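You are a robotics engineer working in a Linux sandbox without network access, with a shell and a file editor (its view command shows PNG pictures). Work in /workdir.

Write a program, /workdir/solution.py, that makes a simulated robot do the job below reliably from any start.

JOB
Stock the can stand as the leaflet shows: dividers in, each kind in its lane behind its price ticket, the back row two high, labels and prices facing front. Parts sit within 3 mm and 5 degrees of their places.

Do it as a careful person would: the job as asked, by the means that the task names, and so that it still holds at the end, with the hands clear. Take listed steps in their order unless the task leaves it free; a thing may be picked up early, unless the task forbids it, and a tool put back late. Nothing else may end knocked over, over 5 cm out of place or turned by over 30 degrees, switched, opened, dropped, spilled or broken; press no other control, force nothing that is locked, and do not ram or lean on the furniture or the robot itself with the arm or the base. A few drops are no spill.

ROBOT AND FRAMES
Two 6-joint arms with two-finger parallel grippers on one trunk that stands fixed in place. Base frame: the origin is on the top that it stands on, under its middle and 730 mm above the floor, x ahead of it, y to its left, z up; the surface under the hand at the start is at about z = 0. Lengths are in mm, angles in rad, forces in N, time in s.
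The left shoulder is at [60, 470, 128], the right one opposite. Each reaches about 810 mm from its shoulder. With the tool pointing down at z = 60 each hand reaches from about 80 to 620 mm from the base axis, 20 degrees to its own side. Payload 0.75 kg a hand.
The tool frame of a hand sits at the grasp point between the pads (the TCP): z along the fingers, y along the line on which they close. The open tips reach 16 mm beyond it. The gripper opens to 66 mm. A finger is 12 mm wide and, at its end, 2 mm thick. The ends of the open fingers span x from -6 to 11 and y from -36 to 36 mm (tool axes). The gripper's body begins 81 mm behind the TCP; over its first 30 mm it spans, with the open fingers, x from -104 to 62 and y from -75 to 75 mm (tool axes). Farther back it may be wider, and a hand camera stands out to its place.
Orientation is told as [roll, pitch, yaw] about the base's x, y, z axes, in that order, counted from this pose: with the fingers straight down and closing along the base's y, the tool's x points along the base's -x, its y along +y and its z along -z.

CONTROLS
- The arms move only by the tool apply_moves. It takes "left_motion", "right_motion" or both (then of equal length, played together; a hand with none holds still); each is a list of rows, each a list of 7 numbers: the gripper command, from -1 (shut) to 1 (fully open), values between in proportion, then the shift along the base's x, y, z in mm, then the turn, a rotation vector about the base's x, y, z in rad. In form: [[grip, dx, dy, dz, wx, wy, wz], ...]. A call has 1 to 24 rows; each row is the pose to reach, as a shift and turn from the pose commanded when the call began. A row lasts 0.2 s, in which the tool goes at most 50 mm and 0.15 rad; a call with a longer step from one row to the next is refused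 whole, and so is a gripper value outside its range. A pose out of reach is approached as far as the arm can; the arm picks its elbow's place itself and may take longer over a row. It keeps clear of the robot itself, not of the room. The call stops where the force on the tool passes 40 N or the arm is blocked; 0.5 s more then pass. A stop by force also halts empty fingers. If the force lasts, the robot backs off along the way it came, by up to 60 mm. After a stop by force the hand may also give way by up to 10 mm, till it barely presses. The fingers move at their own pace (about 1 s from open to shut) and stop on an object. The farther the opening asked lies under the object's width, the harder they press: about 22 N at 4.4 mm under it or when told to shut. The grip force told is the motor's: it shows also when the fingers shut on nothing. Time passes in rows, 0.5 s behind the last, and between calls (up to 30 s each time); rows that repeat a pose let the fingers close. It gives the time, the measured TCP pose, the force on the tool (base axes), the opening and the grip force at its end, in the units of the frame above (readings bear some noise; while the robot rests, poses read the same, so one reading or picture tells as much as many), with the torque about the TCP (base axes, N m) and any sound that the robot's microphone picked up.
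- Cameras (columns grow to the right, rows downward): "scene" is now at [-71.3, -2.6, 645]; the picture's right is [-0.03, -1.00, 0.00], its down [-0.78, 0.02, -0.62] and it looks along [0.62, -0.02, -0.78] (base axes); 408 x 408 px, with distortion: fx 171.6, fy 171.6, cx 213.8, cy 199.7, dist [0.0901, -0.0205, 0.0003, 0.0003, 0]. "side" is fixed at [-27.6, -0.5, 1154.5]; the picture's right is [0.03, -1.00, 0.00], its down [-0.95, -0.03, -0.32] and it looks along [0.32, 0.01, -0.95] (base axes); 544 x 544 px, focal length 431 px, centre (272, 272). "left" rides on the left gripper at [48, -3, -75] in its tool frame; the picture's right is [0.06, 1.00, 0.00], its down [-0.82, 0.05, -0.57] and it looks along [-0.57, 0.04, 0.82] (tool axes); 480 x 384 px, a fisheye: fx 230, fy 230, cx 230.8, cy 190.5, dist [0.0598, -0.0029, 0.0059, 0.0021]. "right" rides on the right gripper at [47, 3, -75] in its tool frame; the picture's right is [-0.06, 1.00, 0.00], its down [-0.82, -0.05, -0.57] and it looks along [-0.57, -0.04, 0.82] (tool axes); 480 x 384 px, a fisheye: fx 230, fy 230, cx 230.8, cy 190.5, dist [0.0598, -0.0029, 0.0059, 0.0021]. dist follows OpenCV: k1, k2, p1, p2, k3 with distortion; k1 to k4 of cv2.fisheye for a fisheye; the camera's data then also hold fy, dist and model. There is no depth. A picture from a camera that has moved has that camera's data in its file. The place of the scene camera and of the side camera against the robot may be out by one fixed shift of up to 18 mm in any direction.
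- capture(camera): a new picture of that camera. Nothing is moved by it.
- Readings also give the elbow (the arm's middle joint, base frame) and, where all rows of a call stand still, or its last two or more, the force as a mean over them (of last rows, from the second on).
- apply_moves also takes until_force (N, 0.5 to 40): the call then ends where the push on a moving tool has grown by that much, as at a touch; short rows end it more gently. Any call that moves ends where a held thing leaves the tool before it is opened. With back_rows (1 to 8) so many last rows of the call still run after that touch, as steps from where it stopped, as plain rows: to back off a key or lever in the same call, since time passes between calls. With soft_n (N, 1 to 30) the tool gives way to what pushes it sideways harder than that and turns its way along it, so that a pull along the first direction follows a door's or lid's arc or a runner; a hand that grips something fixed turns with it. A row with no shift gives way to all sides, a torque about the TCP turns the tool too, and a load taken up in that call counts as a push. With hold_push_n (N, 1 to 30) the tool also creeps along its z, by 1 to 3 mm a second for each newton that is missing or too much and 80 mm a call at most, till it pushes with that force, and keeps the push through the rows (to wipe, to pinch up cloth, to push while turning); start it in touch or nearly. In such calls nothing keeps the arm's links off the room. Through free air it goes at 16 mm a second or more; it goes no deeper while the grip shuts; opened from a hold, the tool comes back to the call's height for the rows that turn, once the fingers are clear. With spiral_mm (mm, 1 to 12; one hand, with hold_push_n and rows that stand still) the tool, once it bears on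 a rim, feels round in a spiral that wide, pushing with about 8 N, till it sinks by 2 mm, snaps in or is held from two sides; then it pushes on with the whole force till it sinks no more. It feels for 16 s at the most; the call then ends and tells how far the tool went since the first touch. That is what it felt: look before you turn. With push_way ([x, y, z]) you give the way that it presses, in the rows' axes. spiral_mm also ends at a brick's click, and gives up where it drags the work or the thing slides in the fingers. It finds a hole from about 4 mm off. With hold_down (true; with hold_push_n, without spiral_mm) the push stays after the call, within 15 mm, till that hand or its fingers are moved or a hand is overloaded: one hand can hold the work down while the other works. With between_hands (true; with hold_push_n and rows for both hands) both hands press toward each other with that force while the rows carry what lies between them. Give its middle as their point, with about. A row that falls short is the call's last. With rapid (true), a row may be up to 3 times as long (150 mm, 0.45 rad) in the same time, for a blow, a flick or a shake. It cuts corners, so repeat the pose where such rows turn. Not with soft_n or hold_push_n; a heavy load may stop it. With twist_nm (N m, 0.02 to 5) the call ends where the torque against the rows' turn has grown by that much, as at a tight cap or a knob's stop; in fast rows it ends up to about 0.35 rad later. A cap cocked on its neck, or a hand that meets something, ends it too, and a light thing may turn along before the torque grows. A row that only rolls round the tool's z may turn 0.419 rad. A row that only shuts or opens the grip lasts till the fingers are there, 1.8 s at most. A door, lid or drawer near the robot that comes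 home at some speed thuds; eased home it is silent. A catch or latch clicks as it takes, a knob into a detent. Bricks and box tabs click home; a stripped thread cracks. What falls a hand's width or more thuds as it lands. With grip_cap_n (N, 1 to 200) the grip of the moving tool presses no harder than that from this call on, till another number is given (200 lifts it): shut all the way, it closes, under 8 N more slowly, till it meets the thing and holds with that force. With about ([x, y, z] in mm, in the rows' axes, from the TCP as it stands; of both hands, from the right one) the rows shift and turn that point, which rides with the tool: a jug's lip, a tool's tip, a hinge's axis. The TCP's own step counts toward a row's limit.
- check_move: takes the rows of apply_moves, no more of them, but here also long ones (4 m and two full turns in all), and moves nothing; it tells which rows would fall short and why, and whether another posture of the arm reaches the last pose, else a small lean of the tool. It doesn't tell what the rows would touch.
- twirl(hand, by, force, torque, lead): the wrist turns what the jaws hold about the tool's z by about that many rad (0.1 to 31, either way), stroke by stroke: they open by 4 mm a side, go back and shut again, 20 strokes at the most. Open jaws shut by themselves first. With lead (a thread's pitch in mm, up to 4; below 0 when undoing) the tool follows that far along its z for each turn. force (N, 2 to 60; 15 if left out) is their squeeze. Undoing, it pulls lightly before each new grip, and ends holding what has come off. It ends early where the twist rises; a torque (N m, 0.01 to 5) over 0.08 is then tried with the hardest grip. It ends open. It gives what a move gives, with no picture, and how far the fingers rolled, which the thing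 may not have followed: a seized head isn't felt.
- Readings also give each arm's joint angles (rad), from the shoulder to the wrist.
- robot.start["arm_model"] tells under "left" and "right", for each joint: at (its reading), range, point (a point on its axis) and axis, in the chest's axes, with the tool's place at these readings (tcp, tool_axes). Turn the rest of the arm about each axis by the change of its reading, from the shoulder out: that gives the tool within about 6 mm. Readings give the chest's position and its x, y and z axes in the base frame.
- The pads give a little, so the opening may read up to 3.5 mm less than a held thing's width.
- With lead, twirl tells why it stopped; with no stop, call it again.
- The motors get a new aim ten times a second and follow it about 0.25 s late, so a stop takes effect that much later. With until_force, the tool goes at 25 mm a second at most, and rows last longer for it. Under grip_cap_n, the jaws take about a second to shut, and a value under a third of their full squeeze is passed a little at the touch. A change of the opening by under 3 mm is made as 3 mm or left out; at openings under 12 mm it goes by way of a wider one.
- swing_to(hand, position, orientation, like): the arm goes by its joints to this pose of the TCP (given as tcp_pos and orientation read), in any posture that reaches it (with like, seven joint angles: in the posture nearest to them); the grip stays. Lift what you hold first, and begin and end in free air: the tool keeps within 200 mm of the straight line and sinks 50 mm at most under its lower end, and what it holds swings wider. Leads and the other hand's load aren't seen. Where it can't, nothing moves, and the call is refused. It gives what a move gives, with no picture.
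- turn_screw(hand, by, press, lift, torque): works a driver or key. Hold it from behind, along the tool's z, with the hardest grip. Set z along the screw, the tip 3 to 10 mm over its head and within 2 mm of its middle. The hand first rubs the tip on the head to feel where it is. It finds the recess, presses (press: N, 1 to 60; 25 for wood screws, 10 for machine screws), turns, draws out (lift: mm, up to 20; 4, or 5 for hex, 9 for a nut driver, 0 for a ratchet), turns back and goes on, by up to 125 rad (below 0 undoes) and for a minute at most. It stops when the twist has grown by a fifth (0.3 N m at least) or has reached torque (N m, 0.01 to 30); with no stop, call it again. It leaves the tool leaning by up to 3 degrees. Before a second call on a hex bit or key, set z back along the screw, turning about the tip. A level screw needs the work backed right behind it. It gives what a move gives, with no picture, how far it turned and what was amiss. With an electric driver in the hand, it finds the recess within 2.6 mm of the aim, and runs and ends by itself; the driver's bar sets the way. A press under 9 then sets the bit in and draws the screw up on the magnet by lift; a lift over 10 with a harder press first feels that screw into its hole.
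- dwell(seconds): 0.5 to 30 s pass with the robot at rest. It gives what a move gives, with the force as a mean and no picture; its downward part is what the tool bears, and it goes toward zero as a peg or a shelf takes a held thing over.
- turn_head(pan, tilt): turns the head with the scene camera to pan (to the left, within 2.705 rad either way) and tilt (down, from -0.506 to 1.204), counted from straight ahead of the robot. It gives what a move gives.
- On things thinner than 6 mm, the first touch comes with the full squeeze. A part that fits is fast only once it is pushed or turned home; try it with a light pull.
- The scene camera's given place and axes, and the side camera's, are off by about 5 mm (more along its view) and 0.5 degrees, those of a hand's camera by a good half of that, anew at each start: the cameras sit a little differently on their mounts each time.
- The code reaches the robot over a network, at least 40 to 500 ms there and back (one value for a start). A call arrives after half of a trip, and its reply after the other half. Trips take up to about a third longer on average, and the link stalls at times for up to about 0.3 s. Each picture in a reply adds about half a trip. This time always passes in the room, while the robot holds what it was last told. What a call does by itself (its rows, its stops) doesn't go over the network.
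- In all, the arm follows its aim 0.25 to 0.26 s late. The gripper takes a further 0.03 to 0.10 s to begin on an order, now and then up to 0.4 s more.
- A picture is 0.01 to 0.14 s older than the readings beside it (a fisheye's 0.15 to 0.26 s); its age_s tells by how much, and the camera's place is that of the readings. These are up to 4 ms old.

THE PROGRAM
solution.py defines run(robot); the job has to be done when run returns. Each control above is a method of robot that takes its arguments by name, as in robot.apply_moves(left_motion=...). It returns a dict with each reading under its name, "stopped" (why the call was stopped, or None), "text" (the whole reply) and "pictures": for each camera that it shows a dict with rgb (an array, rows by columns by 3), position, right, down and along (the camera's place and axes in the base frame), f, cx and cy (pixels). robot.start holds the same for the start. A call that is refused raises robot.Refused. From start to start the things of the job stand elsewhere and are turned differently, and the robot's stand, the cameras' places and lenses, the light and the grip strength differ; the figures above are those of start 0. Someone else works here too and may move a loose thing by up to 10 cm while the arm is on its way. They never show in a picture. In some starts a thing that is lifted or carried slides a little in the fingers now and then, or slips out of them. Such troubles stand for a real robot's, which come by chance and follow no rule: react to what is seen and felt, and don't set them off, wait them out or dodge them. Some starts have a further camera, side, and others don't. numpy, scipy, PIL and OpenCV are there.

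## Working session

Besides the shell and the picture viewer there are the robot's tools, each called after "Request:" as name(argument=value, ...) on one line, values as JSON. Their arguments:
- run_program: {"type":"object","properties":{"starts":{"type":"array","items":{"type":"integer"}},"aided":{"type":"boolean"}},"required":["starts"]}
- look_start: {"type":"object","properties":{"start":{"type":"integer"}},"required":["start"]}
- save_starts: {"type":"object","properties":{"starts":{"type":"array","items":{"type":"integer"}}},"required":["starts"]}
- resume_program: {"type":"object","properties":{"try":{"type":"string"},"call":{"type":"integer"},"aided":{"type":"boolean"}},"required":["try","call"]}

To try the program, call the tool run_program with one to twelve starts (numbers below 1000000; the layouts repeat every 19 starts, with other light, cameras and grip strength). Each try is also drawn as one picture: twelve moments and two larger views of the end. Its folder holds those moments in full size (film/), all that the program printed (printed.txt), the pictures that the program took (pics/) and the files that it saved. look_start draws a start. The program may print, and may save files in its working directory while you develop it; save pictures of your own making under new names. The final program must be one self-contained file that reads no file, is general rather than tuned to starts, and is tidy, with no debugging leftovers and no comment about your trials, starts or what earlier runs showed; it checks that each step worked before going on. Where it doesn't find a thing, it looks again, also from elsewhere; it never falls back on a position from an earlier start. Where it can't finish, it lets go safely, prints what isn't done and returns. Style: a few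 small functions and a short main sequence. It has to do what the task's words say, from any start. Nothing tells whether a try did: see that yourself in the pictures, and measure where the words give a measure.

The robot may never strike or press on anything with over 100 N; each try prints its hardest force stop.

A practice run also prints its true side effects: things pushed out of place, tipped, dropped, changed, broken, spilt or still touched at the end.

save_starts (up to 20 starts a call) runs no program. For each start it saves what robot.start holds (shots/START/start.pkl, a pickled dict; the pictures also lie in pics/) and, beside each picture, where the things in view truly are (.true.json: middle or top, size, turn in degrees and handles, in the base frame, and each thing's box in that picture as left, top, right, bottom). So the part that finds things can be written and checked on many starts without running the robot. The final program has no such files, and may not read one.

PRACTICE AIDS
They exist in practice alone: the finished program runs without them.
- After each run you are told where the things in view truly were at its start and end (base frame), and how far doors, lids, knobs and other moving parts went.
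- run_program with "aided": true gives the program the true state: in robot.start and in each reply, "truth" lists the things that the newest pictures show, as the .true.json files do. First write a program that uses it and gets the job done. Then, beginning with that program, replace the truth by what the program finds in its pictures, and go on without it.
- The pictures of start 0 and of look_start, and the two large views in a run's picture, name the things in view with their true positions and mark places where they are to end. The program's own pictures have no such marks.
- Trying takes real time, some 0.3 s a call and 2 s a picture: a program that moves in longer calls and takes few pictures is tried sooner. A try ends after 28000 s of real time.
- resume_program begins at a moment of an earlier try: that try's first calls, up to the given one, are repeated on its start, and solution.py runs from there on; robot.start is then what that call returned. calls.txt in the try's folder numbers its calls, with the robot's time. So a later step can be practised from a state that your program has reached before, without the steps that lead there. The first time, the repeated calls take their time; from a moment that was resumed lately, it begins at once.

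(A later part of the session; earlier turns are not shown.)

```bash
cd /workdir && cat src/60_planning.py src/70_skills.py src/80_job.py
```

```text
# ---------------------------------------------------------------- planning

class Handling:
    """How a kind of part is held, looked at and carried."""

    def __init__(self, spot, headings, tilts, width, opening, peek, cruise):
        self.grasps = [(hand_pose(spot, heading * DEG, tilt * DEG), tilt / 25 + max(0, abs(heading) - 60) / 60)
                       for heading in headings for tilt in tilts]
        self.width, self.opening, self.peek, self.cruise = width, opening, peek, cruise


HANDLING = {
    DIVIDER: Handling((9, 0, 64), [0], (20, 30, 40, 50), width=6, opening=18, peek=(60, 45, 55), cruise=70),
    TICKET: Handling((0, 0, 20), (-90, 90), (0, 10, 20), width=3, opening=20, peek=(15, 40, 45), cruise=65),
    CAN: Handling((0, 0, 63), range(-165, 181, 15), (0, 10, 20, 28, 35), width=53, opening=OPEN, peek=(60, 0, 47), cruise=112),
}


def strain(arm, tips):
    """How awkward a pose is for the arm; infinite where it cannot take it."""
    wrist = carry(tips, (0, 0, -WRIST - FINGERTIPS[2, 3])) - arm.shoulder
    roll = abs(wrap(heading_of(tips) - np.arctan2(wrist[1], wrist[0])))
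    if np.linalg.norm(wrist) > 599 or np.hypot(*wrist[:2]) < 105 or roll > 145 * DEG:
        return np.inf
    return (max(0, np.linalg.norm(wrist) - 530) / 35) ** 2 + max(0, 160 - np.hypot(*wrist[:2])) / 30 + roll ** 2 / 6


def grasp_costs(scene, arm, part, T):
    """The cost of each grasp of a part that rests at T."""
    handling, costs = HANDLING[part.shape], []
    for grasp, _ in handling.grasps:
        tips = T @ grasp
        cost = max(strain(arm, tips), strain(arm, raised(tips, max(15, handling.cruise - T[2, 3]))))
        if cost < np.inf:
            room = scene.clearance(carry(tips, hand_points(handling.opening)), part)
            cost += np.inf if room < 1.5 else max(0, 10 - room) ** 2 / 12
        costs.append(cost)
    return np.array(costs)


def stopovers(scene, part):
    """Free places where a part can be put down for a new grip or for the other hand."""
    if part.shape is CAN:
        places = [flat(x, y, 0, yaw * DEG) for x, y in ((-75, 0), (-75, 80), (-75, -80)) for yaw in range(-90, 91, 30)]
    else:
        places = [place for shape, _, place in layout() if shape is part.shape]
    others = [other for other in scene.parts if other is not part]
    room = 75 if part.shape is CAN else 20
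    return [T for T in places if all(np.linalg.norm((other.pose - T)[:2, 3]) > room for other in others)]


def plan(scene, parts, goal):
    """The first leg of the easiest way to bring one of the parts to the goal: part, arm, grasp and target."""
    own = np.array([cost for _, cost in HANDLING[parts[0].shape].grasps])
    taking = {(part, arm): own + grasp_costs(scene, arm, part, part.pose) for part in parts for arm in scene.arms}
    giving = {arm: grasp_costs(scene, arm, parts[0], goal) for arm in scene.arms}
    legs = [(costs + giving[arm], part, arm, goal) for (part, arm), costs in taking.items()]
    if min(leg[0].min() for leg in legs) > 7:
        for stop in stopovers(scene, parts[0]):
            there = {arm: grasp_costs(scene, arm, parts[0], stop) for arm in scene.arms}
            onward = 3 + min((own + there[arm] + giving[arm]).min() for arm in scene.arms)
            legs += [(costs + there[arm] + onward, part, arm, stop) for (part, arm), costs in taking.items()]
    costs, part, arm, target = min(legs, key=lambda leg: leg[0].min())
    if costs.min() == np.inf:
        raise Trouble(f"no hand can bring a {part} to its place")
    return part, arm, HANDLING[part.shape].grasps[costs.argmin()][0], target


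def passable(scene, arm, corners):
    """Whether the hand and its load keep clear on a way, the more so the farther from its ends."""
    points = hand_points(OPEN if arm.grip == OPEN else arm.opening)
    if arm.held:
        points = np.concatenate([points, carry(arm.hold, arm.held.shape.shell)])
    for T in [T for A, B in itertools.pairwise(corners) for T in between(A, B, 15.0)]:
        out = min(np.linalg.norm((T - end)[:2, 3]) for end in (corners[0], corners[-1]))
        low = carry(raised(T, -min(10, 0.3 * out)), points)
        if scene.clearance(low) < min(12, 2 + 0.15 * out) or low[:, 2].min() < min(45, out):
            return False
    return True


def route(scene, arm, goal):
    """Moves the hand to a pose by the lowest way that is clear."""
    arm.parked, start = False, arm.tips
    for height in min(start[2, 3], goal[2, 3]) + np.arange(0, 260, 12):
        corners = [raised(T, max(0, height - T[2, 3])) for T in (start, goal)]
        if abs(wrap(heading_of(goal) - heading_of(start))) > 90 * DEG or abs(heading_of(goal) - heading_of(start)) > np.pi:
            middle = (corners[0] + corners[1])[:3, 3] / 2
            outward = middle - arm.shoulder
            ahead = np.arctan2(outward[1], outward[0])
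            heading = ahead + (wrap(heading_of(start) - ahead) + wrap(heading_of(goal) - ahead)) / 2
            corners.insert(1, moved(corners[0], (*(middle - corners[0][:3, 3]), 0, 0, wrap(heading - heading_of(start)))))
        if passable(scene, arm, corners):
            ways = [T for T, before in zip(corners + [goal], [start] + corners) if not np.allclose(T, before)]
            return arm.glide(*ways or [goal])
    raise Trouble(f"the {arm.name} hand has no clear way")


def park(scene, arm):
    """Takes a hand up and back to its own side."""
    if not arm.parked:
        x, y, _ = arm.shoulder
        route(scene, arm, hand_pose((x + 190, y - arm.side * 110, 260), -arm.side * 20 * DEG, 0))
        arm.parked = True


def travel(scene, arm, goal):
    park(scene, scene.other(arm))
    route(scene, arm, goal)


# ---------------------------------------------------------------- looking at parts

def survey(scene, arms, height=200):
    """Looks over the table with these hands and notes all parts there that are not yet in their places."""
    views = []
    for arm in arms:
        arm.set_grip(OPEN)
        for ahead, y in (130, 220), (220, 220), (310, 230), (370, 390), (280, 400), (190, 400):
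            travel(scene, arm, hand_pose((arm.shoulder[0] + ahead, arm.side * y, height), 0, 0))
            views.append(scene.look(arm))
    scene.parts = [part for part in scene.parts if part.placed or all(part.pose[1, 3] * arm.side < -100 for arm in arms)]
    for view in views:
        view.around = [thing for thing in view.around if thing[0] is STAND or thing[0] in scene.parts]
    wanted = collections.Counter((shape, colour) for shape, colour, _ in layout())
    wanted.subtract((part.shape, part.colour) for part in scene.parts)
    for part in find_parts(views, wanted, standing):
        scene.parts.append(part)
        if part.shape is CAN:
            part.pose = part.pose @ flat(0, 0, 0, label_turn(views, part.colour, part.pose, part)[0])


def sight(view, part, shift, height, turn):
    """Corrects a resting part's pose from a picture, and tells whether it is seen there."""
    turns = {CAN: (0.3, 0.3, 0.05), DIVIDER: (1.5, 0.4 * height, turn), TICKET: (1.5 * height, 1.0, turn)}
    spread = doubt((shift, shift, height), turns[part.shape])
    fit = locate(view, part.shape, part.pose, spread, part, draws=int(150 * shift))
    hits, count = tint_counts(view, part.shape, part.colour, fit.pose, part)
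    seen = fit.amount > 10 and fit.support > 0.4 and hits + 3 > 0.4 * count
    if seen:
        part.pose = fit.pose
    return seen


def inspect(scene, arm, part, grasp, height=0.7):
    """Looks at a part from just before its grasp, and notes where it is and which way it faces."""
    back, aside, up = HANDLING[part.shape].peek
    tips = part.pose @ grasp
    level = flat(*tips[:3, 3], heading_of(tips))
    point = carry(level, (-back, aside * np.sign(carry(inv(level), arm.shoulder)[1]), up))
    upright = hand_pose(point, heading_of(tips), 12 * DEG)
    if part.shape is TICKET:
        heading = yaw_of(part.pose) + np.sign(carry(inv(part.pose), arm.shoulder)[1]) * -40 * DEG
        upright = hand_pose(carry(flat(*tips[:3, 3], heading), (-35, 0, 55)), heading, 15 * DEG)
    arm.set_grip(OPEN)
    travel(scene, arm, upright if part.shape is not CAN and strain(arm, upright) < 5 else moved(tips, point - tips[:3, 3]))
    view = scene.look(arm)
    if not sight(view, part, 4.0, height, 3.0):
        raise Trouble(f"the {part} is not where it was")
    if part.shape is CAN:
        turn, match = label_turn([view], part.colour, part.pose, part)
        part.pose = flat(*part.pose[:3, 3], yaw_of(part.pose) + turn * (match > 0.5))


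def squared(shape, hold):
    """A part's pose in the hand, made to lie evenly between the pads."""
    across = hold[1, :3] * (1, 1, 0) if shape is CAN else hold[1, :3].round()
    hold = pose(turn=np.cross(hold[:3, :3] @ across, (0, 1, 0))) @ hold
    hold[1, 3] = 0
    return hold


def check_hold(scene, arm):
    """Looks at the part in the hand and notes how it sits in the fingers."""
    part = arm.held
    view = scene.look(arm)
    if abs(arm.opening - HANDLING[part.shape].width + 1) > (5 if part.shape is CAN else 1.9):
        raise Trouble(f"the {part} is not in the {arm.name} hand")
    arm.hold = squared(part.shape, arm.hold)
    sway = 0.1 if part.shape is DIVIDER else 1.0
    spread = doubt((1.5 * sway, 0.25, 2.0 * sway), (0.15, 2.5 * sway, 0.15), inv(arm.hold))
    fit = locate(view, part.shape, arm.tips @ arm.hold, spread, part, draws=500)
    if fit.support > 0.35:
        arm.hold = inv(arm.tips) @ fit.pose


def watch(scene, arm):
    """Has the other hand see how the part sits lengthwise, which the holding hand's own camera cannot."""
    helper, part = scene.other(arm), arm.held
    if helper.parked:
        helper.set_grip(OPEN)
        route(scene, helper, hand_pose((50, arm.tips[1, 3] + helper.side * 205, 160), -helper.side * 80 * DEG, 25 * DEG))
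    spread = doubt((3.0, 0.1, 3.0), (0.05, 5.0, 0.05), inv(arm.hold))
    fit = locate(scene.look(helper), part.shape, arm.tips @ arm.hold, spread, part, draws=1500)
    if fit.support > 0.35:
        arm.hold = inv(arm.tips) @ fit.pose


# ---------------------------------------------------------------- taking and putting

def take(scene, arm, part, grasp):
    """Grips a part and lifts it out of whatever it stands in."""
    handling = HANDLING[part.shape]
    above = part.shape.shell[:, 2].max() - grasp[2, 3] + 12
    travel(scene, arm, raised(part.pose @ grasp, above))
    if not sight(scene.look(arm), part, 1.5, 0.5, 1.5):
        raise Trouble(f"the {part} is not where it was")
    tips = flat(*part.pose[:3, 3], yaw_of(part.pose)) @ grasp
    tips[:3, 3] = (part.pose @ grasp)[:3, 3]
    arm.set_grip(handling.opening)
    arm.settle(raised(tips, above), 2.0)
    arm.glide(raised(tips, 2), pace=12.0)
    arm.settle(tips, 1.0)
    arm.set_grip(SHUT)
    arm.held, arm.hold = part, inv(arm.tips) @ part.pose
    arm.glide(raised(arm.tips, clear_height(scene, part, part.pose, 25) + 8), pace=12.0)
    check_hold(scene, arm)


def clear_height(scene, part, T, least=0):
    """How far above T a part is clear of the things around it."""
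    return next(h for h in range(least, 400, 3) if scene.clearance(carry(raised(T, h), part.shape.shell), part) > 5.5)


def line_up(scene, arm, goal, within):
    """Brings the part in the hand to just above a pose, by sight."""
    arm.glide(raised(goal, 9) @ inv(arm.hold), pace=12.0)
    check_hold(scene, arm)
    arm.settle(raised(goal, 5), within, arm.hold)


def height_over(arm, T):
    return (arm.tips @ arm.hold - T)[2, 3]


def press(arm, goal, depth=0.0):
    """Moves the part to a pose and that far below it, or as far as it goes."""
    arm.glide(raised(goal, -depth) @ inv(arm.hold), pace=6.0, free=False)


def lean_on(arm, T, excess):
    """Lowers the part to T and a little beyond, so that it bears lightly on what is there."""
    arm.dip(height_over(arm, T) + excess, free=False)
    if height_over(arm, T) > 1.5:
        arm.dip(height_over(arm, T) + excess + 2, free=False)


def enter_slot(scene, arm, rim, across):
    """Lowers the part onto the mouth of its slot and feels to both sides; tells whether it sank in."""
    line_up(scene, arm, rim, 0.6)
    lean_on(arm, rim, 6)
    for reach in 2.0, 3.0:
        if height_over(arm, rim) > -2:
            arm.dip(height_over(arm, rim) + 6, free=False)
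        if height_over(arm, rim) > -2:
            arm.wiggle(rim[:2, 3], reach * np.array(across))
    return height_over(arm, rim) <= -2


def seat_ticket(scene, arm, target):
    if enter_slot(scene, arm, raised(target, LIP_TOP - target[2, 3]), (1, 0)):
        arm.wiggle(target[:2, 3], (0, 2.0))
        lean_on(arm, target, 4)
        check_hold(scene, arm)


def seat_divider(scene, arm, target):
    """Enters the gap in the middle rail clear of the back wall, slides to that wall, and goes down along it."""
    watch(scene, arm)
    if enter_slot(scene, arm, moved(target, (-7, 0, RAIL_TOP - target[2, 3])), (0, 1)):
        press(arm, moved(target, (-6, 0, 38)))
        press(arm, moved(target, (2, 0, 33)))
        press(arm, moved(target, (1, 0, 0)), 3)
        lean_on(arm, target, 3)
        watch(scene, arm)


def seat_can(scene, arm, target):
    over = raised(target, clear_height(scene, arm.held, target))
    arm.glide(over @ inv(arm.hold), pace=12.0)
    arm.settle(over, 1.5, arm.hold)
    line_up(scene, arm, target, 0.8)
    lean_on(arm, target, 3)


def put(scene, arm, target):
    """Carries the part in the hand to a target, sets it down or into its slot, and lets go."""
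    part = arm.held
    over = moved(target, (-7, 0, 100)) if part.shape is DIVIDER else raised(target, clear_height(scene, part, target) + 16)
    travel(scene, arm, over @ inv(arm.hold))
    for _ in range(5):
        check_hold(scene, arm)
        {CAN: seat_can, TICKET: seat_ticket, DIVIDER: seat_divider}[part.shape](scene, arm, target)
        miss = gap(arm.tips @ arm.hold, target)
        if miss[2] > -2.5 and np.hypot(*miss[3:5]) < 4 * DEG:
            return let_go(arm)
        arm.glide(raised(arm.tips, 15), over @ inv(arm.hold), pace=12.0)
    raise Trouble(f"the {part} does not go into its place")


def let_go(arm):
    """Opens the fingers and draws them up and off the part."""
    part, arm.held = arm.held, None
    part.pose = arm.tips @ arm.hold
    arm.set_grip(HANDLING[part.shape].opening)
    top = carry(part.pose, part.shape.shell)[:, 2].max()
    arm.glide(raised(arm.tips, top + 14 - arm.tips[2, 3]), pace=12.0)


# ---------------------------------------------------------------- the job

def layout():
    """Shape, colour and place of each part, in the leaflet's order."""
    lanes = [(colour, (1.5 - lane) * PITCH) for lane, colour in enumerate(("blue", "yellow", "red", "green"))]
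    front, back = (LIP_BACK + RAIL_FRONT) / 2, (RAIL_BACK + WALL_FRONT) / 2
    places = [(DIVIDER, "white", flat((LIP_BACK + WALL_FRONT) / 2, y, 8)) for y in (-PITCH, 0, PITCH)]
    places += [(TICKET, colour, flat(TICKET_SLOT, y, 14)) for colour, y in lanes]
    for x, z in (back, BACK_FLOOR), (front, FRONT_FLOOR), (back, BACK_FLOOR + CAN_HEIGHT):
        places += [(CAN, colour, flat(x, y, z)) for colour, y in lanes]
    return places


def is_at(part, place):
    miss = gap(part.pose, place)
    return np.hypot(*miss[:2]) < 2.0 and abs(miss[2]) < 2.5 and np.linalg.norm(miss[3:]) < 3 * DEG


def loose(scene, shape, colour):
    return [part for part in scene.parts if (part.shape, part.colour, part.placed) == (shape, colour, False)]


def bring(scene, parts, place):
    """Brings one of the parts to the place, by way of a stopover where that is needed, and sees that it is there."""
    for _ in range(5):
        part, arm, grasp, target = plan(scene, parts, place)
        known = part.pose
        inspect(scene, arm, part, grasp)
        if abs(wrap(yaw_of(part.pose) - yaw_of(known))) < 8 * DEG:
            take(scene, arm, part, grasp)
            put(scene, arm, target)
            inspect(scene, arm, part, grasp, 2.0)
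            parts, part.placed = [part], is_at(part, place)
            if part.placed:
                return
    raise Trouble(f"the {part} is not in its place")


def stock(scene, shape, colour, place):
    for height in 150, 220, None:
        try:
            if not loose(scene, shape, colour):
                raise Trouble(f"no {colour} {shape.name} was found")
            return bring(scene, loose(scene, shape, colour), place)
        except Trouble as trouble:
            print(trouble)
            if not height or scene.left.held or scene.right.held:
                raise
            survey(scene, scene.arms, height)
```

```bash
cd /workdir && cat dev/tail.py dev/m2.py lg build.sh fits.py load.py; cut -c1-150 src/36_inks.py
```

```text
# ================= dev logging
import pickle, time, sys, os
np.set_printoptions(precision=1, suppress=True, linewidth=170)
LOG = dict(views=[], moves=[]); LF = open('dev.txt', 'w'); CLOCK = [0, 0]
def log(*a): print(f'[{CLOCK[1]} {CLOCK[0]:.0f}s]', *a, file=LF, flush=True)
def d6(v): return np.r_[v[:3], np.degrees(v[3:])]
class Spy:
    def __init__(s, r): s.r = r; s.start = r.start; s.Refused = r.Refused; s.truth = r.start.get('truth')
    def __getattr__(s, n):
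        def f(**k):
            r = getattr(s.r, n)(**k); CLOCK[1] += 1; CLOCK[0] = r.get('clock', CLOCK[0]); s.truth = r.get('truth', s.truth)
            if n == 'capture':
                p = r['pictures'][k['camera']]; LOG['views'].append(dict(pic={a: b for a, b in p.items() if a != 'rgb'}, cam=k['camera'], truth=r.get('truth'), call=CLOCK[1], fits=[]))
            else:
                s.last = r
                if r.get('stopped') or any(w in r['text'] for w in ('sound', 'short', 'heard', 'left the')): log('TEXT', [l for l in r['text'].split('\n') if not l.startswith(('left_', 'right_', 'chest', 'head', 'clock')) and 'allow a turn' not in l])
            return r
        return f
_look, _locate, _command, _capture = Scene.look, locate, Arm.command, Scene.capture
def shape_name(s): return {id(STAND): 'STAND', id(CAN): 'CAN', id(DIVIDER): 'DIVIDER', id(TICKET): 'TICKET'}.get(id(s), 'FINGERS')
def capture(self, camera):
    v = _capture(self, camera); v.rec = LOG['views'][-1]; v.rec['pose'] = v.pose
    v.rec['around'] = [(shape_name(s), P, g, getattr(k, 'colour', None)) for k, s, P, g in v.around]
    return v
def look(self, arm, *a, **k):
    before = arm.tips; v = _look(self, arm, *a, **k)
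    v.rec.update(pose=v.pose, mount=arm.mount, opening=arm.opening, state=self.state.copy(), q=arm.q, held=arm.held and (shape_name(arm.held.shape), arm.hold, arm.held.colour))
    log('look', arm.name, 'sure' if v.sure else 'UNSURE', 'sup %.2f amt %.0f' % (v.fit.support, v.fit.amount), 'bias', d6(six(arm.bias)), 'jump', d6(gap(before, arm.tips)))
    return v
def locate(view, shape, prior, spread, *a, **k):
    f = _locate(view, shape, prior, spread, *a, **k)
    if hasattr(view, 'rec'): view.rec['fits'].append(dict(shape=shape_name(shape), cam=view.pose, prior=prior, spread=spread, pose=f.pose, support=f.support, amount=f.amount))
    return f
def command(self, aims, *a, **k):
    q0, lag0 = self.q, self.lag
    try: _command(self, aims, *a, **k)
    finally: LOG['moves'].append(dict(arm=self.name, q0=q0, lag0=lag0, aims=aims, q=self.q, held=self.held is not None, call=CLOCK[1], opening=self.opening, force=self.robot.last[self.name + '_contact_force']))
_glide = Arm.glide
def glide(self, *goals, **k):
    _glide(self, *goals, **k); log('  glide', self.name, goals[-1][:3, 3], 'miss', d6(gap(goals[-1], self.tips)), 'op %.1f' % self.opening, 'F', self.robot.last[self.name + '_contact_force'])
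Scene.look, Scene.capture, Arm.command, Arm.glide = look, capture, command, glide
def dev(main):
    def run(robot):
        LOG['start'] = {k: v for k, v in robot.start.items() if k != 'pictures'}; t = time.time()
        try: main(Spy(robot))
        finally: pickle.dump(LOG, open('dev.pkl', 'wb')); log('real %.0f s, cpu %.0f' % (time.time() - t, time.process_time()))
    return run
def truth_near(scene, part):
    base = flat(*scene.state[:2], 0, scene.state[2]); c = carry(part.pose, (0, 0, {CAN: 44, DIVIDER: 45, TICKET: 20}[part.shape]))
    ts = [(np.linalg.norm(carry(base, t['centre']) - c), i, t) for i, t in enumerate(scene.robot.truth or [])]
    if not ts or min(ts)[0] > 30: return ''
    t = min(ts)[2]; return 'TRUE %s yaw %d tilt %d z %s' % (np.array(t['centre']), t['yaw'] + 90, t['tilt'], t['foot_top_z'][0])
def wrapped(name, after=None, before=None):
    f = globals()[name]
    def g(*a, **k):
        if before: before(*a, **k)
        r = f(*a, **k)
        if after: after(r, *a, **k)
        return r
    globals()[name] = g
SC = []
wrapped('plan', after=lambda r, sc, *a: log('PLAN', r[0], r[1].name, 'head %.0f tilt %.0f' % (heading_of(r[2]) / DEG, np.arccos(-r[2][2, 2]) / DEG), 'from', d6(six(r[0].pose))[[0, 1, 2, 5]], 'to', d6(six(r[3]))[[0, 1, 2, 5]]))
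def _sight(r, view, part, *a):
    f = view.rec['fits'][-1]; log(' sight', part, r, 'sup %.2f amt %.0f' % (f['support'], f['amount']), 'tint', tint_counts(view, part.shape, part.colour, f['pose'], part), 'pose', d6(six(f['pose'])), 'step', d6(gap(f['prior'], f['pose'])), truth_near(SC[0], part))
wrapped('sight', after=_sight)
def _hold(r, sc, arm):
    f = LOG['views'][-1]['fits'][-1]; arm.held.pose = arm.tips @ arm.hold
    log(' hold', 'sup %.2f amt %.0f op %.1f' % (f['support'], f['amount'], arm.opening), 'step', d6(gap(inv(arm.tips) @ f['prior'], inv(arm.tips) @ f['pose'])), 'pose', d6(six(arm.tips @ arm.hold)), truth_near(sc, arm.held))
wrapped('check_hold', after=_hold); wrapped('watch', after=_hold, before=lambda *a: log('WATCH'))
wrapped('label_turn', after=lambda r, *a: log(' label %.0f match %.2f' % (r[0] / DEG, r[1])))
wrapped('survey', after=lambda r, sc, *a: [log(' found', p, '%.2f' % p.score, d6(six(p.pose))[[0, 1, 2, 5]]) for p in sc.parts if not p.placed])
for n in 'take', 'put', 'let_go': wrapped(n, before=lambda *a, n=n: log(n.upper()))
def spy_move(name):
    f = getattr(Arm, name)
    def g(self, *a, **k):
        P = self.hold if self.held else np.eye(4); b = self.tips @ P; f(self, *a, **k)
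        log('  ' + name, np.round(a[-1 if name == 'wiggle' else 0], 1), 'did', d6(gap(b, self.tips @ P)), 'at', d6(six(self.tips @ P))[:6 if self.held else 3], 'Fz', self.robot.last[self.name + '_contact_force'][2])
    setattr(Arm, name, g)
for n in 'nudge', 'dip', 'wiggle': spy_move(n)
wrapped('enter_slot', after=lambda r, sc, arm, *a: log('ENTER', arm.held, r))
_print = print
def print(*a, **k):
    if not k: log('PRINT', *a)
    _print(*a, **k)
FIRST, LAST = 0, 19
def main(robot):
    scene = Scene(robot); SC.append(scene); find_stand(scene)
    for arm in scene.arms: calibrate_arm(scene, arm)
    survey(scene, scene.arms)
    try:
        for shape, colour, place in layout()[FIRST:LAST]:
            log('=====', colour, shape.name); stock(scene, shape, colour, place)
    except Trouble as t:
        log('TROUBLE', t); print(t)
    finally:
        LOG['state'] = scene.state; LOG['parts'] = [(p.shape.name, p.colour, p.pose, p.placed) for p in scene.parts]
run = dev(main)
#!/bin/bash
# lg run from to [exclude regex] [width]
awk -F'[][ ]' -v a=$2 -v b=$3 '$2>=a && $2<=b' runs/$1/dev.txt | grep -Ev "${4:-look}" | sed -E 's/ +/ /g; s/\[ /[/g; s/ [0-9]+s\]/]/' | cut -c1-${5:-150}
#!/bin/bash
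# build.sh [dev main files]: no argument = final program
cd /workdir; cat src/*.py > core.py
if [ $# = 0 ]; then cp core.py solution.py; else cat core.py dev/tail.py "$@" > solution.py; fi
python3 -c "import ast;ast.parse(open('/workdir/solution.py').read())" && python3 -c "import core"
# fits.py run call [call..] : draws the fits of these calls
from load import *
from mont import mont
import sys
def show(run,calls,out='v/a.png',cols=3,scale=2,crop=None,stand=True):
    L=load(run); ims=[]
    for r in L['views']:
        if r['call'] in calls:
            v=view(r); it=[(STAND,np.eye(4),(0,255,255))] if stand else []
            it+=[(SH[f['shape']],f['pose'],(255,0,255)) for f in r['fits'] if f['shape'] in('CAN','DIVIDER','TICKET')][-1:]
            im=draw(v,it,scale)
            if crop: im=im[crop[1]*scale:crop[3]*scale,crop[0]*scale:crop[2]*scale].copy()
            cv2.putText(im,str(r['call']),(3,14),0,0.5,(0,255,255)); ims.append(im)
    mont(ims,out,cols)
if __name__=='__main__':
    show(sys.argv[1],[int(x) for x in sys.argv[2:]],crop=(130,60,370,384),cols=4)
import pickle,glob,cv2,numpy as np,os
import core
from core import *
np.set_printoptions(precision=1,suppress=True,linewidth=170)
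SH=dict(STAND=STAND,CAN=CAN,DIVIDER=DIVIDER,TICKET=TICKET)
def load(run):
    L=pickle.load(open(run+'/dev.pkl','rb'))
    fs=sorted([f for f in glob.glob(run+'/pics/*.png') if not os.path.basename(f).startswith('000_')],key=lambda f:int(os.path.basename(f).split('_')[0]))
    fs=fs[len(fs)-len(L['views']):]
    for f,v in zip(fs,L['views']):
        assert v['cam'] in f; v['file']=f
    return L
def view(rec):
    p=dict(rec['pic']); p['rgb']=cv2.imread(rec['file'])[...,::-1].copy()
    v=View(p)
    if rec.get('pose') is not None: v.pose=rec['pose']
    v.around=[((k,i),SH[s],P,g) if s!="STAND" else (STAND,STAND,P,g) for i,(s,P,g,k) in enumerate(rec["around"]) if s in SH]
    if 'mount' in rec:
        v.in_hand=[('arm',finger_shape(rec['opening']),inv(rec['mount']),1.5)]
        if rec.get('held'): v.in_hand.append(('held',SH[rec['held'][0]],inv(rec['mount'])@rec['held'][1],2.0))
    v.rec=rec
    return v
def draw(v,items,scale=2,flip=True,text=None):
    im=cv2.resize(v.rgb[...,::-1],None,fx=scale,fy=scale,interpolation=cv2.INTER_CUBIC)
    for shape,T,col in items:
        s=shape.edges(v.eye(T))[:,0]
        for u in v.pixels(T,s):
            x,y=((u+.5)*scale-.5).round().astype(int)
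            if 0<=x<im.shape[1] and 0<=y<im.shape[0]: im[y,x]=col
    if flip and v.fisheye: im=im[::-1,::-1].copy()
    if text: cv2.putText(im,text,(3,14),cv2.FONT_HERSHEY_SIMPLEX,0.5,(0,255,255),1)
    return im
KINDS={'herring can':'blue','pineapple can':'yellow','tomato paste can':'red','baked beans can':'green'}
def truth_parts(truth,base):
    out=[]
    for t in truth:
        n=t['name']; m=np.array(t['centre'],float); yaw=np.radians(t['yaw']+90)
        if n=='divider': s,k,h=DIVIDER,'white',45
        elif 'ticket' in n: s,k,h=TICKET,n.split()[0],20
        else: s,k,h=CAN,KINDS[n],44
        out.append((s,k,base@flat(m[0],m[1],m[2]-h,yaw)))
    return out
def base_of(state): return flat(state[0],state[1],0,state[2])
RUNS=['runs/007_start1','runs/007_start9']+[f'runs/008_start{s}' for s in (0,4,10,14,5,7)]
def all_truth(L):
    d={}
    for r in L['views']:
        for t in r['truth'] or []: d[(t['name'],)+tuple(t['centre'])]=t
    return list(d.values())

LABELS = {
    "red": (
        "111111111111111111111111111111111111111112247887677776566667777777777779877752111221111111111111111111111111122111111112",
        "001245666666666678888841111111111111111112343343334333333333332344454455555566422221122211123434433333333333111111111111",
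        "111245555556676777666631111111111111111111111111111111111111111111111112111111111110000000002554433322211111111111111111",
    ),
    "yellow": (
        "433333333333333223332333333333333333333344443223333333333333333333333333332334333333333333333333344444444567777777865544",
        "223455566667777778999974333333333333333333321122111110001220011111111111220123333333333333332222222222211111111111111122",
        "122356674333488887776653333333233322222112245666666666554445555555666655556665555555545544456775333224434555566777543221",
    ),
    "green": (
        "111111111011111111111111000111111111111111114677666665556665555555665555555532222222222222222221111111110000000000101111",
        "001367777511111111111111111111111111111111355545555555545443234444433443343332100000000000012221111111222333333332111111",
        "001258831111111111111111111111111232322222222211122233333332222332211111111000000000000000013554333223333443454698200000",
    ),
    "blue": (
        "211111111111111111111111111011111101111111112465467577669878876788778888789974222222222222211111111111111111111222222222",
        "112467777776663111111111111111111111111112455455566655666657776556566666555565322211222222224444445544444433333222211111",
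        "111257666556631111111111111110001111111223343444444444444333322210011111111122222222222222225897667777666654344554211111",
    ),
}
```

```bash
cd /workdir && ./lg 015_start1 200 300 "look" 170
```

```text
[200] glide left [41.1 44.8 126.6] miss [-0.3 -0.5 1.7 -0.2 0.1 0.2] op 65.5 F [7.2, -14.2, 0.9]
[201] sight white divider True sup 0.94 amt 89 tint [45 45] pose [92.8 -1.1 7.4 -0.4 -0.3 -0.3] step [0.3 -0. -0.2 0.3 0.1 -0.2] TRUE [388. -30. 53.] yaw 0 tilt 0 z 8.0
[201] ===== white divider
[201] PLAN white divider left head 0 tilt 20 from [85.8 203.6 6.9 11.4] to [91.5 68.2 8. 0. ]
[202] glide left [26.9 237.7 125.9] miss [-1.7 -0.4 7.9 -0.1 -0.4 0.1] op 65.5 F [6.0, -8.2, 2.1]
[203] sight white divider True sup 0.84 amt 128 tint [48 48] pose [86.3 203.7 6.3 0.3 -0. 11.3] step [0.4 0.1 -0.6 0.3 0.1 -0. ] TRUE [382. 173. 52.] yaw 11 tilt 0 z 7.0
[203] TAKE
[204] glide left [95.1 205.2 108.3] miss [-1.5 2.6 -2.2 0. 0.4 -0.2] op 65.5 F [-5.7, 6.4, -1.3]
[205] sight white divider True sup 0.91 amt 113 tint [43 43] pose [85.2 203.1 6.1 -0.4 -0.1 11.1] step [-1. -0.6 -0.2 -0.7 -0.1 -0.3] TRUE [382. 173. 52.] yaw 11 tilt 0 z
[207] nudge [-2.4 -1.3] did [-3.4 -0.3 -0.9 -0.2 0.9 0. ] at [93.3 206.5 105.8] Fz -1.4
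[208] glide left [93.9 205.3 72.1] miss [-0.6 0.3 2. -0.4 0.2 0.1] op 18.4 F [2.2, -1.2, 3.8]
[209] dip 3.2 did [-0.3 0.3 -3.6 0.2 -0.2 0.2] at [93. 205.8 70.5] Fz 4.4
[210] nudge [0.8 -0.4] did [0.1 -0.1 -1.3 0.3 -0. -0.7] at [93.1 205.7 69.2] Fz 2.2
[212] glide left [93.1 205.5 102.1] miss [0.1 -0.8 -3.5 0.3 0.4 0.1] op 5.0 F [-0.5, -0.2, -5.6]
[213] hold sup 0.61 amt 78 op 5.0 step [0.1 -0.3 -0. -0.1 0. -0.3] pose [84.7 203.5 36.1 0.4 0.4 11.2] TRUE [382. 173. 82.] yaw 11 tilt 0 z 36.0
[213] PUT
[214] glide left [92.7 68.4 170.9] miss [2.2 -1.9 4. -0.8 -0.1 -0.2] op 5.0 F [7.6, -9.5, 3.9]
[215] hold sup 0.58 amt 79 op 5.0 step [0. -0.3 -0. -0.1 0. -0.2] pose [86. 65. 112.6 -0.7 -0.1 -0.3] TRUE [383. 36. 158.] yaw 0 tilt 1 z 113.0
[215] WATCH
[216] glide right [50. -139. 160.] miss [-1.8 -0.9 -5.8 -0.4 1.2 0.3] op 65.9 F [-4.1, -4.5, -1.1]
[217] hold sup 0.70 amt 85 op 5.0 step [-0.7 -0. -0.9 0. -0.2 0. ] pose [86.3 65. 113.7 -0.7 -0.2 -0.3] TRUE [382. 36. 158.] yaw 0 tilt 1 z 113.0
[218] glide left [92.5 68.5 131.4] miss [-0. 1.1 -1.3 0.3 -0.1 0.3] op 5.0 F [3.2, -5.7, 1.9]
[219] hold sup 0.57 amt 83 op 5.0 step [0.1 -0.3 -0. -0.1 0.1 -0.1] pose [84.4 69.5 68.7 0.4 -0. 0.3] TRUE [381. 40. 113.] yaw 0 tilt 0 z 68.0
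[220] nudge [0.1 -1.1] did [0.6 -1.4 -1.3 -0.2 -0.1 -0.2] at [84.9 68.1 67.4 0.1 -0.2 0.1] Fz 3.2
[221] dip 12.8 did [-3.1 0.3 -14.4 1.2 0.9 -0.2] at [81.9 68.4 53. 1.3 0.8 -0.1] Fz 0.2
[221] ENTER white divider True
[222] glide left [93.5 68.5 107.8] miss [-1.4 -0.7 -4.7 0.8 0.6 -0.3] op 5.0 F [7.1, -13.2, -0.2]
[223] glide left [101.5 68.5 102.8] miss [-2.9 -0.1 0.6 0. 0.3 -0.3] op 5.0 F [-5.1, 6.2, -2.2]
[224] glide left [100.5 68.5 66.8] miss [-0.6 -0.2 3.3 -0.4 -0.1 0. ] op 5.0 F [0.3, -5.7, 11.9]
[225] dip 3.3 did [0. 0. 0.1 -0. -0. 0. ] at [91.9 67.6 8.4 -0.4 -0.1 0. ] Fz 7.2
[225] WATCH
[226] hold sup 0.75 amt 51 op 5.0 step [-1.2 0. 1.1 -0. -0.3 0. ] pose [93.4 67.6 7.7 -0.4 -0.4 0. ] TRUE [388. 39. 53.] yaw 0 tilt 1 z 8.0
[226] LET_GO
[228] glide left [100.1 68.4 112.2] miss [0.1 1. -6.4 0.7 0.5 0.2] op 18.0 F [-0.4, 0.2, -6.3]
[230] glide right [-46.6 -331.5 260. ] miss [1.5 0.4 5.1 -0.6 -1. 0.4] op 65.9 F [1.2, 1.7, -3.7]
[231] glide left [42. 113. 126.8] miss [-0.6 -3.1 2. -0.2 -0.7 -0. ] op 65.5 F [7.6, -8.8, 0.6]
[232] sight white divider True sup 0.94 amt 95 tint [45 45] pose [93.1 67.4 7.6 -0.2 -0.4 -0.2] step [-0.4 -0.2 -0.1 0.2 0. -0.2] TRUE [388. 38. 53.] yaw 0 tilt 0 z 8.0
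[232] ===== blue ticket
[232] PLAN blue ticket right head 90 tilt 20 from [-12.1 -201.4 6.9 -12.1] to [10.2 102.3 14. 0. ]
[233] glide left [-46.1 388.5 260. ] miss [0.7 -0.3 8.8 -1.2 0.8 0.2] op 65.5 F [0.7, -1.1, -4.0]
[234] glide right [-43.1 -217.8 81.9] miss [-1.1 -1.9 -0. -0.3 0.1 0. ] op 65.9 F [0.7, -0.3, 3.9]
[235] sight blue ticket True sup 0.77 amt 58 tint [46 60] pose [-12.3 -201.8 6.9 0.3 -0. -11.8] step [-0.1 -0.4 0. 0.3 -0.1 0.3] TRUE [284. -231. 27.] yaw -12 tilt 0 z 7.
[235] TAKE
[236] glide right [-12.3 -201.9 58.9] miss [-1.8 -0.2 -1.5 0.3 1.2 -0.2] op 65.9 F [-4.7, -3.9, -1.5]
[237] sight blue ticket True sup 0.82 amt 70 tint [60 60] pose [-12.5 -201.8 6.9 0. -0.2 -12. ] step [-0.2 0. -0. -0.3 -0.1 -0.2] TRUE [284. -231. 27.] yaw -12 tilt 0 z 7
[239] glide right [-12.5 -201.8 28.9] miss [0. 0.6 -0.3 0.2 0.2 -0.2] op 19.8 F [1.2, -0.7, 3.2]
[241] glide right [-12.9 -201.3 61.2] miss [-1.1 0. -0.3 0.3 0.1 0.5] op 1.8 F [0.0, 2.0, -5.2]
[242] hold sup 0.89 amt 47 op 1.8 step [-0.4 0.1 0.4 -0. 0.5 -0. ] pose [-14.1 -200.8 39.6 -0.2 0.3 -11.5] TRUE [283. -230. 60.] yaw -11 tilt 0 z 40.0
[242] PUT
[243] glide right [10.3 102.1 93.5] miss [3.2 -1.2 -13.3 -1. -0.1 -0.8] op 1.8 F [-5.9, -11.9, -1.5]
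[244] hold sup 0.87 amt 47 op 1.8 step [0. 0.1 -0.1 -0. -0. 0.1] pose [12.9 102. 58.9 -0.9 -0.1 -0.7] TRUE [309. 72. 79.] yaw -1 tilt 1 z 59.0
[245] glide right [10.3 102.2 57.5] miss [-0.8 -0.8 1.8 -0.3 0.1 0.1] op 1.8 F [1.3, 1.7, 2.8]
[246] hold sup 0.87 amt 47 op 1.8 step [-0.3 0. 0.4 0. -0.1 0. ] pose [9.6 102.2 37.4 -0.1 0.2 0. ] TRUE [306. 71. 58.] yaw 0 tilt 0 z 38.0
[247] dip 4.2 did [-1. -1.1 -7.2 -0.2 0.1 0.4] at [8.6 101.2 30.2 -0.3 0.3 0.4] Fz 2.0
[248] nudge [1.4 0.9] did [-0.2 0.6 -0.2 0.2 0.1 -0.3] at [8.4 101.8 30.1 -0.1 0.4 0.1] Fz 1.8
[249] nudge [1.6 0.4] did [1. -1.1 -1.9 -0.4 -0.1 -0.3] at [9.3 100.7 28.2 -0.5 0.3 -0.2] Fz 1.2
[250] dip -3.1 did [1.4 1.7 3. 0.4 -0.4 -0. ] at [10.7 102.4 31.2 -0.2 -0.1 -0.2] Fz -2.6
[251] dip 10.1 did [-0.6 -1. -6.3 -0.2 0.2 -0.1] at [10.1 101.4 24.9 -0.3 0.1 -0.3] Fz 2.5
[251] ENTER blue ticket True
[252] wiggle [0. 2.] did [-0.1 1.1 -3.9 -0.1 0.1 0. ] at [10.1 102.6 21. -0.4 0.2 -0.3] Fz 1.9
[253] dip 11.0 did [-0.7 -0.5 -7.5 -0.5 0.3 -0. ] at [9.4 102. 13.5 -1. 0.5 -0.3] Fz 1.7
[254] hold sup 0.82 amt 47 op 1.8 step [0.5 0. -0.4 0. 0.3 0. ] pose [9.7 101.9 13.8 -1.2 0.6 -0.2] TRUE [306. 72. 34.] yaw 0 tilt 1 z 14.0
[254] LET_GO
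[256] glide right [9.7 102.1 68.3] miss [0.9 3.7 3. 0.3 0. 0.3] op 19.8 F [0.7, 0.8, -4.2]
[258] glide right [-16.9 79.9 88.8] miss [2. 0.3 2.7 -1. -1.7 0.2] op 65.9 F [1.3, 0.3, -4.2]
[259] sight blue ticket True sup 0.45 amt 58 tint [49 60] pose [8.7 101.5 13.5 -0.2 0.3 0.3] step [-1.1 -0.4 -0.3 1. -0.3 0.5] TRUE [306. 72. 34.] yaw 0 tilt 0 z 14.0
[259] ===== yellow ticket
[259] PLAN yellow ticket right head 90 tilt 0 from [-90.6 -185.1 6.6 -11.2] to [10.2 34.1 14. 0. ]
[260] glide right [-121.3 -201.9 81.6] miss [0.3 0.9 11. 0.5 -0.7 -0.1] op 65.9 F [2.5, 5.1, -0.9]
[261] sight yellow ticket True sup 0.81 amt 55 tint [52 60] pose [-92.4 -184.7 6.4 -0.1 -0.2 -11.8] step [-1.8 0.4 -0.1 -0.1 -0.1 -0.7] TRUE [204. -214. 27.] yaw -12 tilt
[261] TAKE
[262] glide right [-92.4 -184.6 58.4] miss [-1.7 -2.9 -0.4 -0.4 1.3 -0.3] op 65.9 F [-3.6, -6.0, -0.6]
[263] sight yellow ticket True sup 0.88 amt 65 tint [58 60] pose [-92.5 -184.5 6.4 -0.2 -0.1 -11.7] step [-0.1 0.1 -0. -0. 0. 0.2] TRUE [204. -214. 27.] yaw -12 tilt 0 z 
[265] nudge [1.5 2. ] did [1.4 2.2 -0.2 0.3 -0.2 -0. ] at [-92.9 -184.6 57.7] Fz 0.4
[266] glide right [-92.5 -184.5 28.4] miss [-0.2 0.4 0.3 0.5 -0.2 -0. ] op 19.8 F [0.0, 1.0, 3.4]
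[268] glide right [-92.9 -184.3 61.1] miss [-0.4 -0.5 -1. -0.4 0.1 0. ] op 1.8 F [0.2, 0.1, -4.9]
[269] hold sup 0.69 amt 43 op 1.8 step [-0.2 0.1 0.6 -0. -0.4 0. ] pose [-93. -183.6 38.4 0.1 -0.1 -11.7] TRUE [204. -215. 59.] yaw -12 tilt 0 z 39.0
[269] PUT
[270] glide right [10.3 34.1 73.2] miss [-0.3 -1. -12.1 -1. 0.5 0.1] op 1.8 F [-3.7, -5.5, 0.7]
[271] hold sup 0.68 amt 42 op 1.8 step [-0.8 -0. 0.6 -0. -0.9 0. ] pose [10.1 34.2 37.8 -0.1 0.5 0.2] TRUE [306. 3. 60.] yaw 0 tilt 1 z 39.0
[272] glide right [10.2 33.6 59. ] miss [0.3 1.5 1.7 0.3 0. 0.2] op 1.8 F [3.7, 4.8, -1.5]
[273] hold sup 0.74 amt 42 op 1.8 step [-0.6 -0. 0.5 0. -0.6 0. ] pose [10.7 36.9 37.1 0.9 0.1 0.2] TRUE [307. 5. 60.] yaw 0 tilt 1 z 39.0
[274] dip 4.0 did [-0.8 -1.3 -4.4 -0.2 -0.2 0. ] at [9.8 35.5 32.7 0.7 -0.1 0.2] Fz 2.1
[275] nudge [0.3 -1.2] did [-2. -3. -2.8 -0.8 0.6 -0.4] at [7.9 32.5 29.9 -0.1 0.5 -0.2] Fz -1.1
[276] nudge [2. 1.3] did [3. 2.7 -0.3 0.5 -0.6 0.4] at [10.9 35.2 29.6 0.4 -0.2 0.2] Fz -0.3
[277] nudge [-0.6 -1. ] did [-0.7 -1.9 -0.9 -0.4 0.1 -0.5] at [10.1 33.4 28.7 -0. -0. -0.2] Fz -0.2
[278] nudge [0.1 0.6] did [0.3 1.4 -0.2 0.4 -0. 0.3] at [10.5 34.7 28.5 0.4 -0. 0. ] Fz 3.2
[279] dip -2.9 did [-0.9 0.9 2.1 0.1 0.2 0. ] at [9.6 35.6 30.6 0.5 0.1 0. ] Fz -2.3
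[280] nudge [0.5 -1.3] did [0.3 -0.5 1.7 -0.1 -0.2 0.1] at [9.9 35.1 32.3 0.4 -0. 0.1] Fz -2.4
[281] dip 11.2 did [0. -3.2 -7. -1. 0.2 -0. ] at [9.9 32. 25.3 -0.6 0.2 0.1] Fz 2.5
[282] dip 4.2 did [-0.1 -0.2 -0.5 -0.1 0. 0. ] at [9.8 31.8 24.8 -0.7 0.2 0.1] Fz 0.8
[282] ENTER yellow ticket True
[283] wiggle [0. 2.] did [0.8 0.3 -0.1 -0. -0.1 0. ] at [10.6 32.1 24.7 -0.7 0. 0.1] Fz 2.8
[284] dip 14.7 did [-0.1 1.9 -1.6 0.4 -0.1 0.2] at [10.5 34. 23. -0.3 -0.1 0.3] Fz 10.1
[285] dip 15.0 did [0. -0. -0.1 -0. -0. -0. ] at [10.5 34. 22.9 -0.3 -0.1 0.3] Fz 12.2
[286] hold sup 0.83 amt 43 op 1.8 step [0.5 -0.1 0.5 -0. 2.4 0. ] pose [10.8 33.9 22.4 -2.7 -0. 0.3] TRUE [307. 3. 46.] yaw 0 tilt 6 z 23.0
[287] glide right [10.1 32.8 74.8] miss [4.8 0.1 2.8 0.3 -0.4 -0.3] op 1.8 F [2.3, 5.9, -1.7]
[288] hold sup 0.79 amt 41 op 1.8 step [0.2 -0. 0.2 -0. 0.4 -0. ] pose [14.8 34.8 54. -0. -0.4 -0.1] TRUE [311. 3. 77.] yaw 0 tilt 3 z 56.0
[289] glide right [10.2 32.8 60.1] miss [-1.2 -0.1 1.5 -0.1 -0.3 -0.2] op 1.8 F [6.5, 11.1, 0.4]
[290] hold sup 0.79 amt 42 op 1.8 step [-0.7 -0.1 0.6 -0. -0.5 0. ] pose [9.6 35.3 36.8 0.5 -0.2 -0.4] TRUE [305. 2. 61.] yaw 0 tilt 3 z 40.0
[291] dip 3.8 did [-1.7 -0.8 -5.6 -0.3 0.5 -0. ] at [7.9 34.5 31.2 0.2 0.2 -0.4] Fz -0.3
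[292] nudge [1.9 -0.4] did [1.3 -2. -1.6 -0.6 -0.4 0.7] at [9.2 32.5 29.6 -0.3 -0.2 0.4] Fz 1.4
[293] nudge [0.8 1.4] did [1. 2.1 -0. 0.4 -0.1 -0.2] at [10.2 34.6 29.6 0.1 -0.3 0.2] Fz 2.0
[294] dip 8.5 did [-0.4 -1. -5.2 -0.4 0.2 -0. ] at [9.8 33.6 24.4 -0.3 -0.1 0.2] Fz 3.0
[294] ENTER yellow ticket True
[295] wiggle [0. 2.] did [0.3 0. -3. -0.2 -0.1 -0.1] at [10.1 33.6 21.4 -0.6 -0.2 0. ] Fz 9.6
[296] dip 11.4 did [-0.2 0.6 -0.4 0.2 0.1 -0. ] at [10. 34.2 21. -0.4 -0.1 0. ] Fz 7.7
[297] dip 13.0 did [-0. 0. -0. -0. 0. -0.] at [10. 34.2 21. -0.4 -0.1 0. ] Fz 8.3
[298] hold sup 0.83 amt 41 op 1.8 step [0.7 -0.1 0.3 0. 2.8 -0. ] pose [10.4 33.9 20.6 -3.2 -0. 0. ] TRUE [306. 2. 45.] yaw 0 tilt 7 z 22.0
[299] glide right [10.1 31.9 75.9] miss [2. 2.2 2.4 0.3 -0.4 -0.4] op 1.8 F [7.2, 12.4, 1.4]
[300] hold sup 0.85 amt 40 op 1.8 step [-0.1 0.1 0.2 0. -0. 0.1] pose [12.5 36.9 53.3 0.3 -0.4 -0.5] TRUE [308. 3. 78.] yaw -1 tilt 4 z 56.0
```

```bash
cd /workdir && ls runs/015_start7 runs/015_start7/film start0/pics; cat runs/015_start7/printed.txt | head -20
```

```text
runs/015_start7:
calls.txt
dev.pkl
dev.txt
film
film.png
pics
printed.txt
solution.py

runs/015_start7/film:
00_0s.png
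01_35s.png
02_61s.png
03_127s.png
04_164s.png
05_227s.png
06_283s.png
07_392s.png
08_487s.png
09_671s.png
10_788s.png
11_878s.png

start0/pics:
000_left.json
000_left.png
000_right.json
000_right.png
000_scene.json
000_scene.png
000_side.json
000_side.png
the yellow can is not in its place
the right arm was stopped: stopped in row 3 (right hand): the force on the tool passed its limit at 41 N (the readings are from after the stop); the commanded pose is now the measured one
the right arm was stopped: stopped in row 3 (right hand): the force on the tool passed its limit at 41 N (the readings are from after the stop); the commanded pose is now the measured one
```

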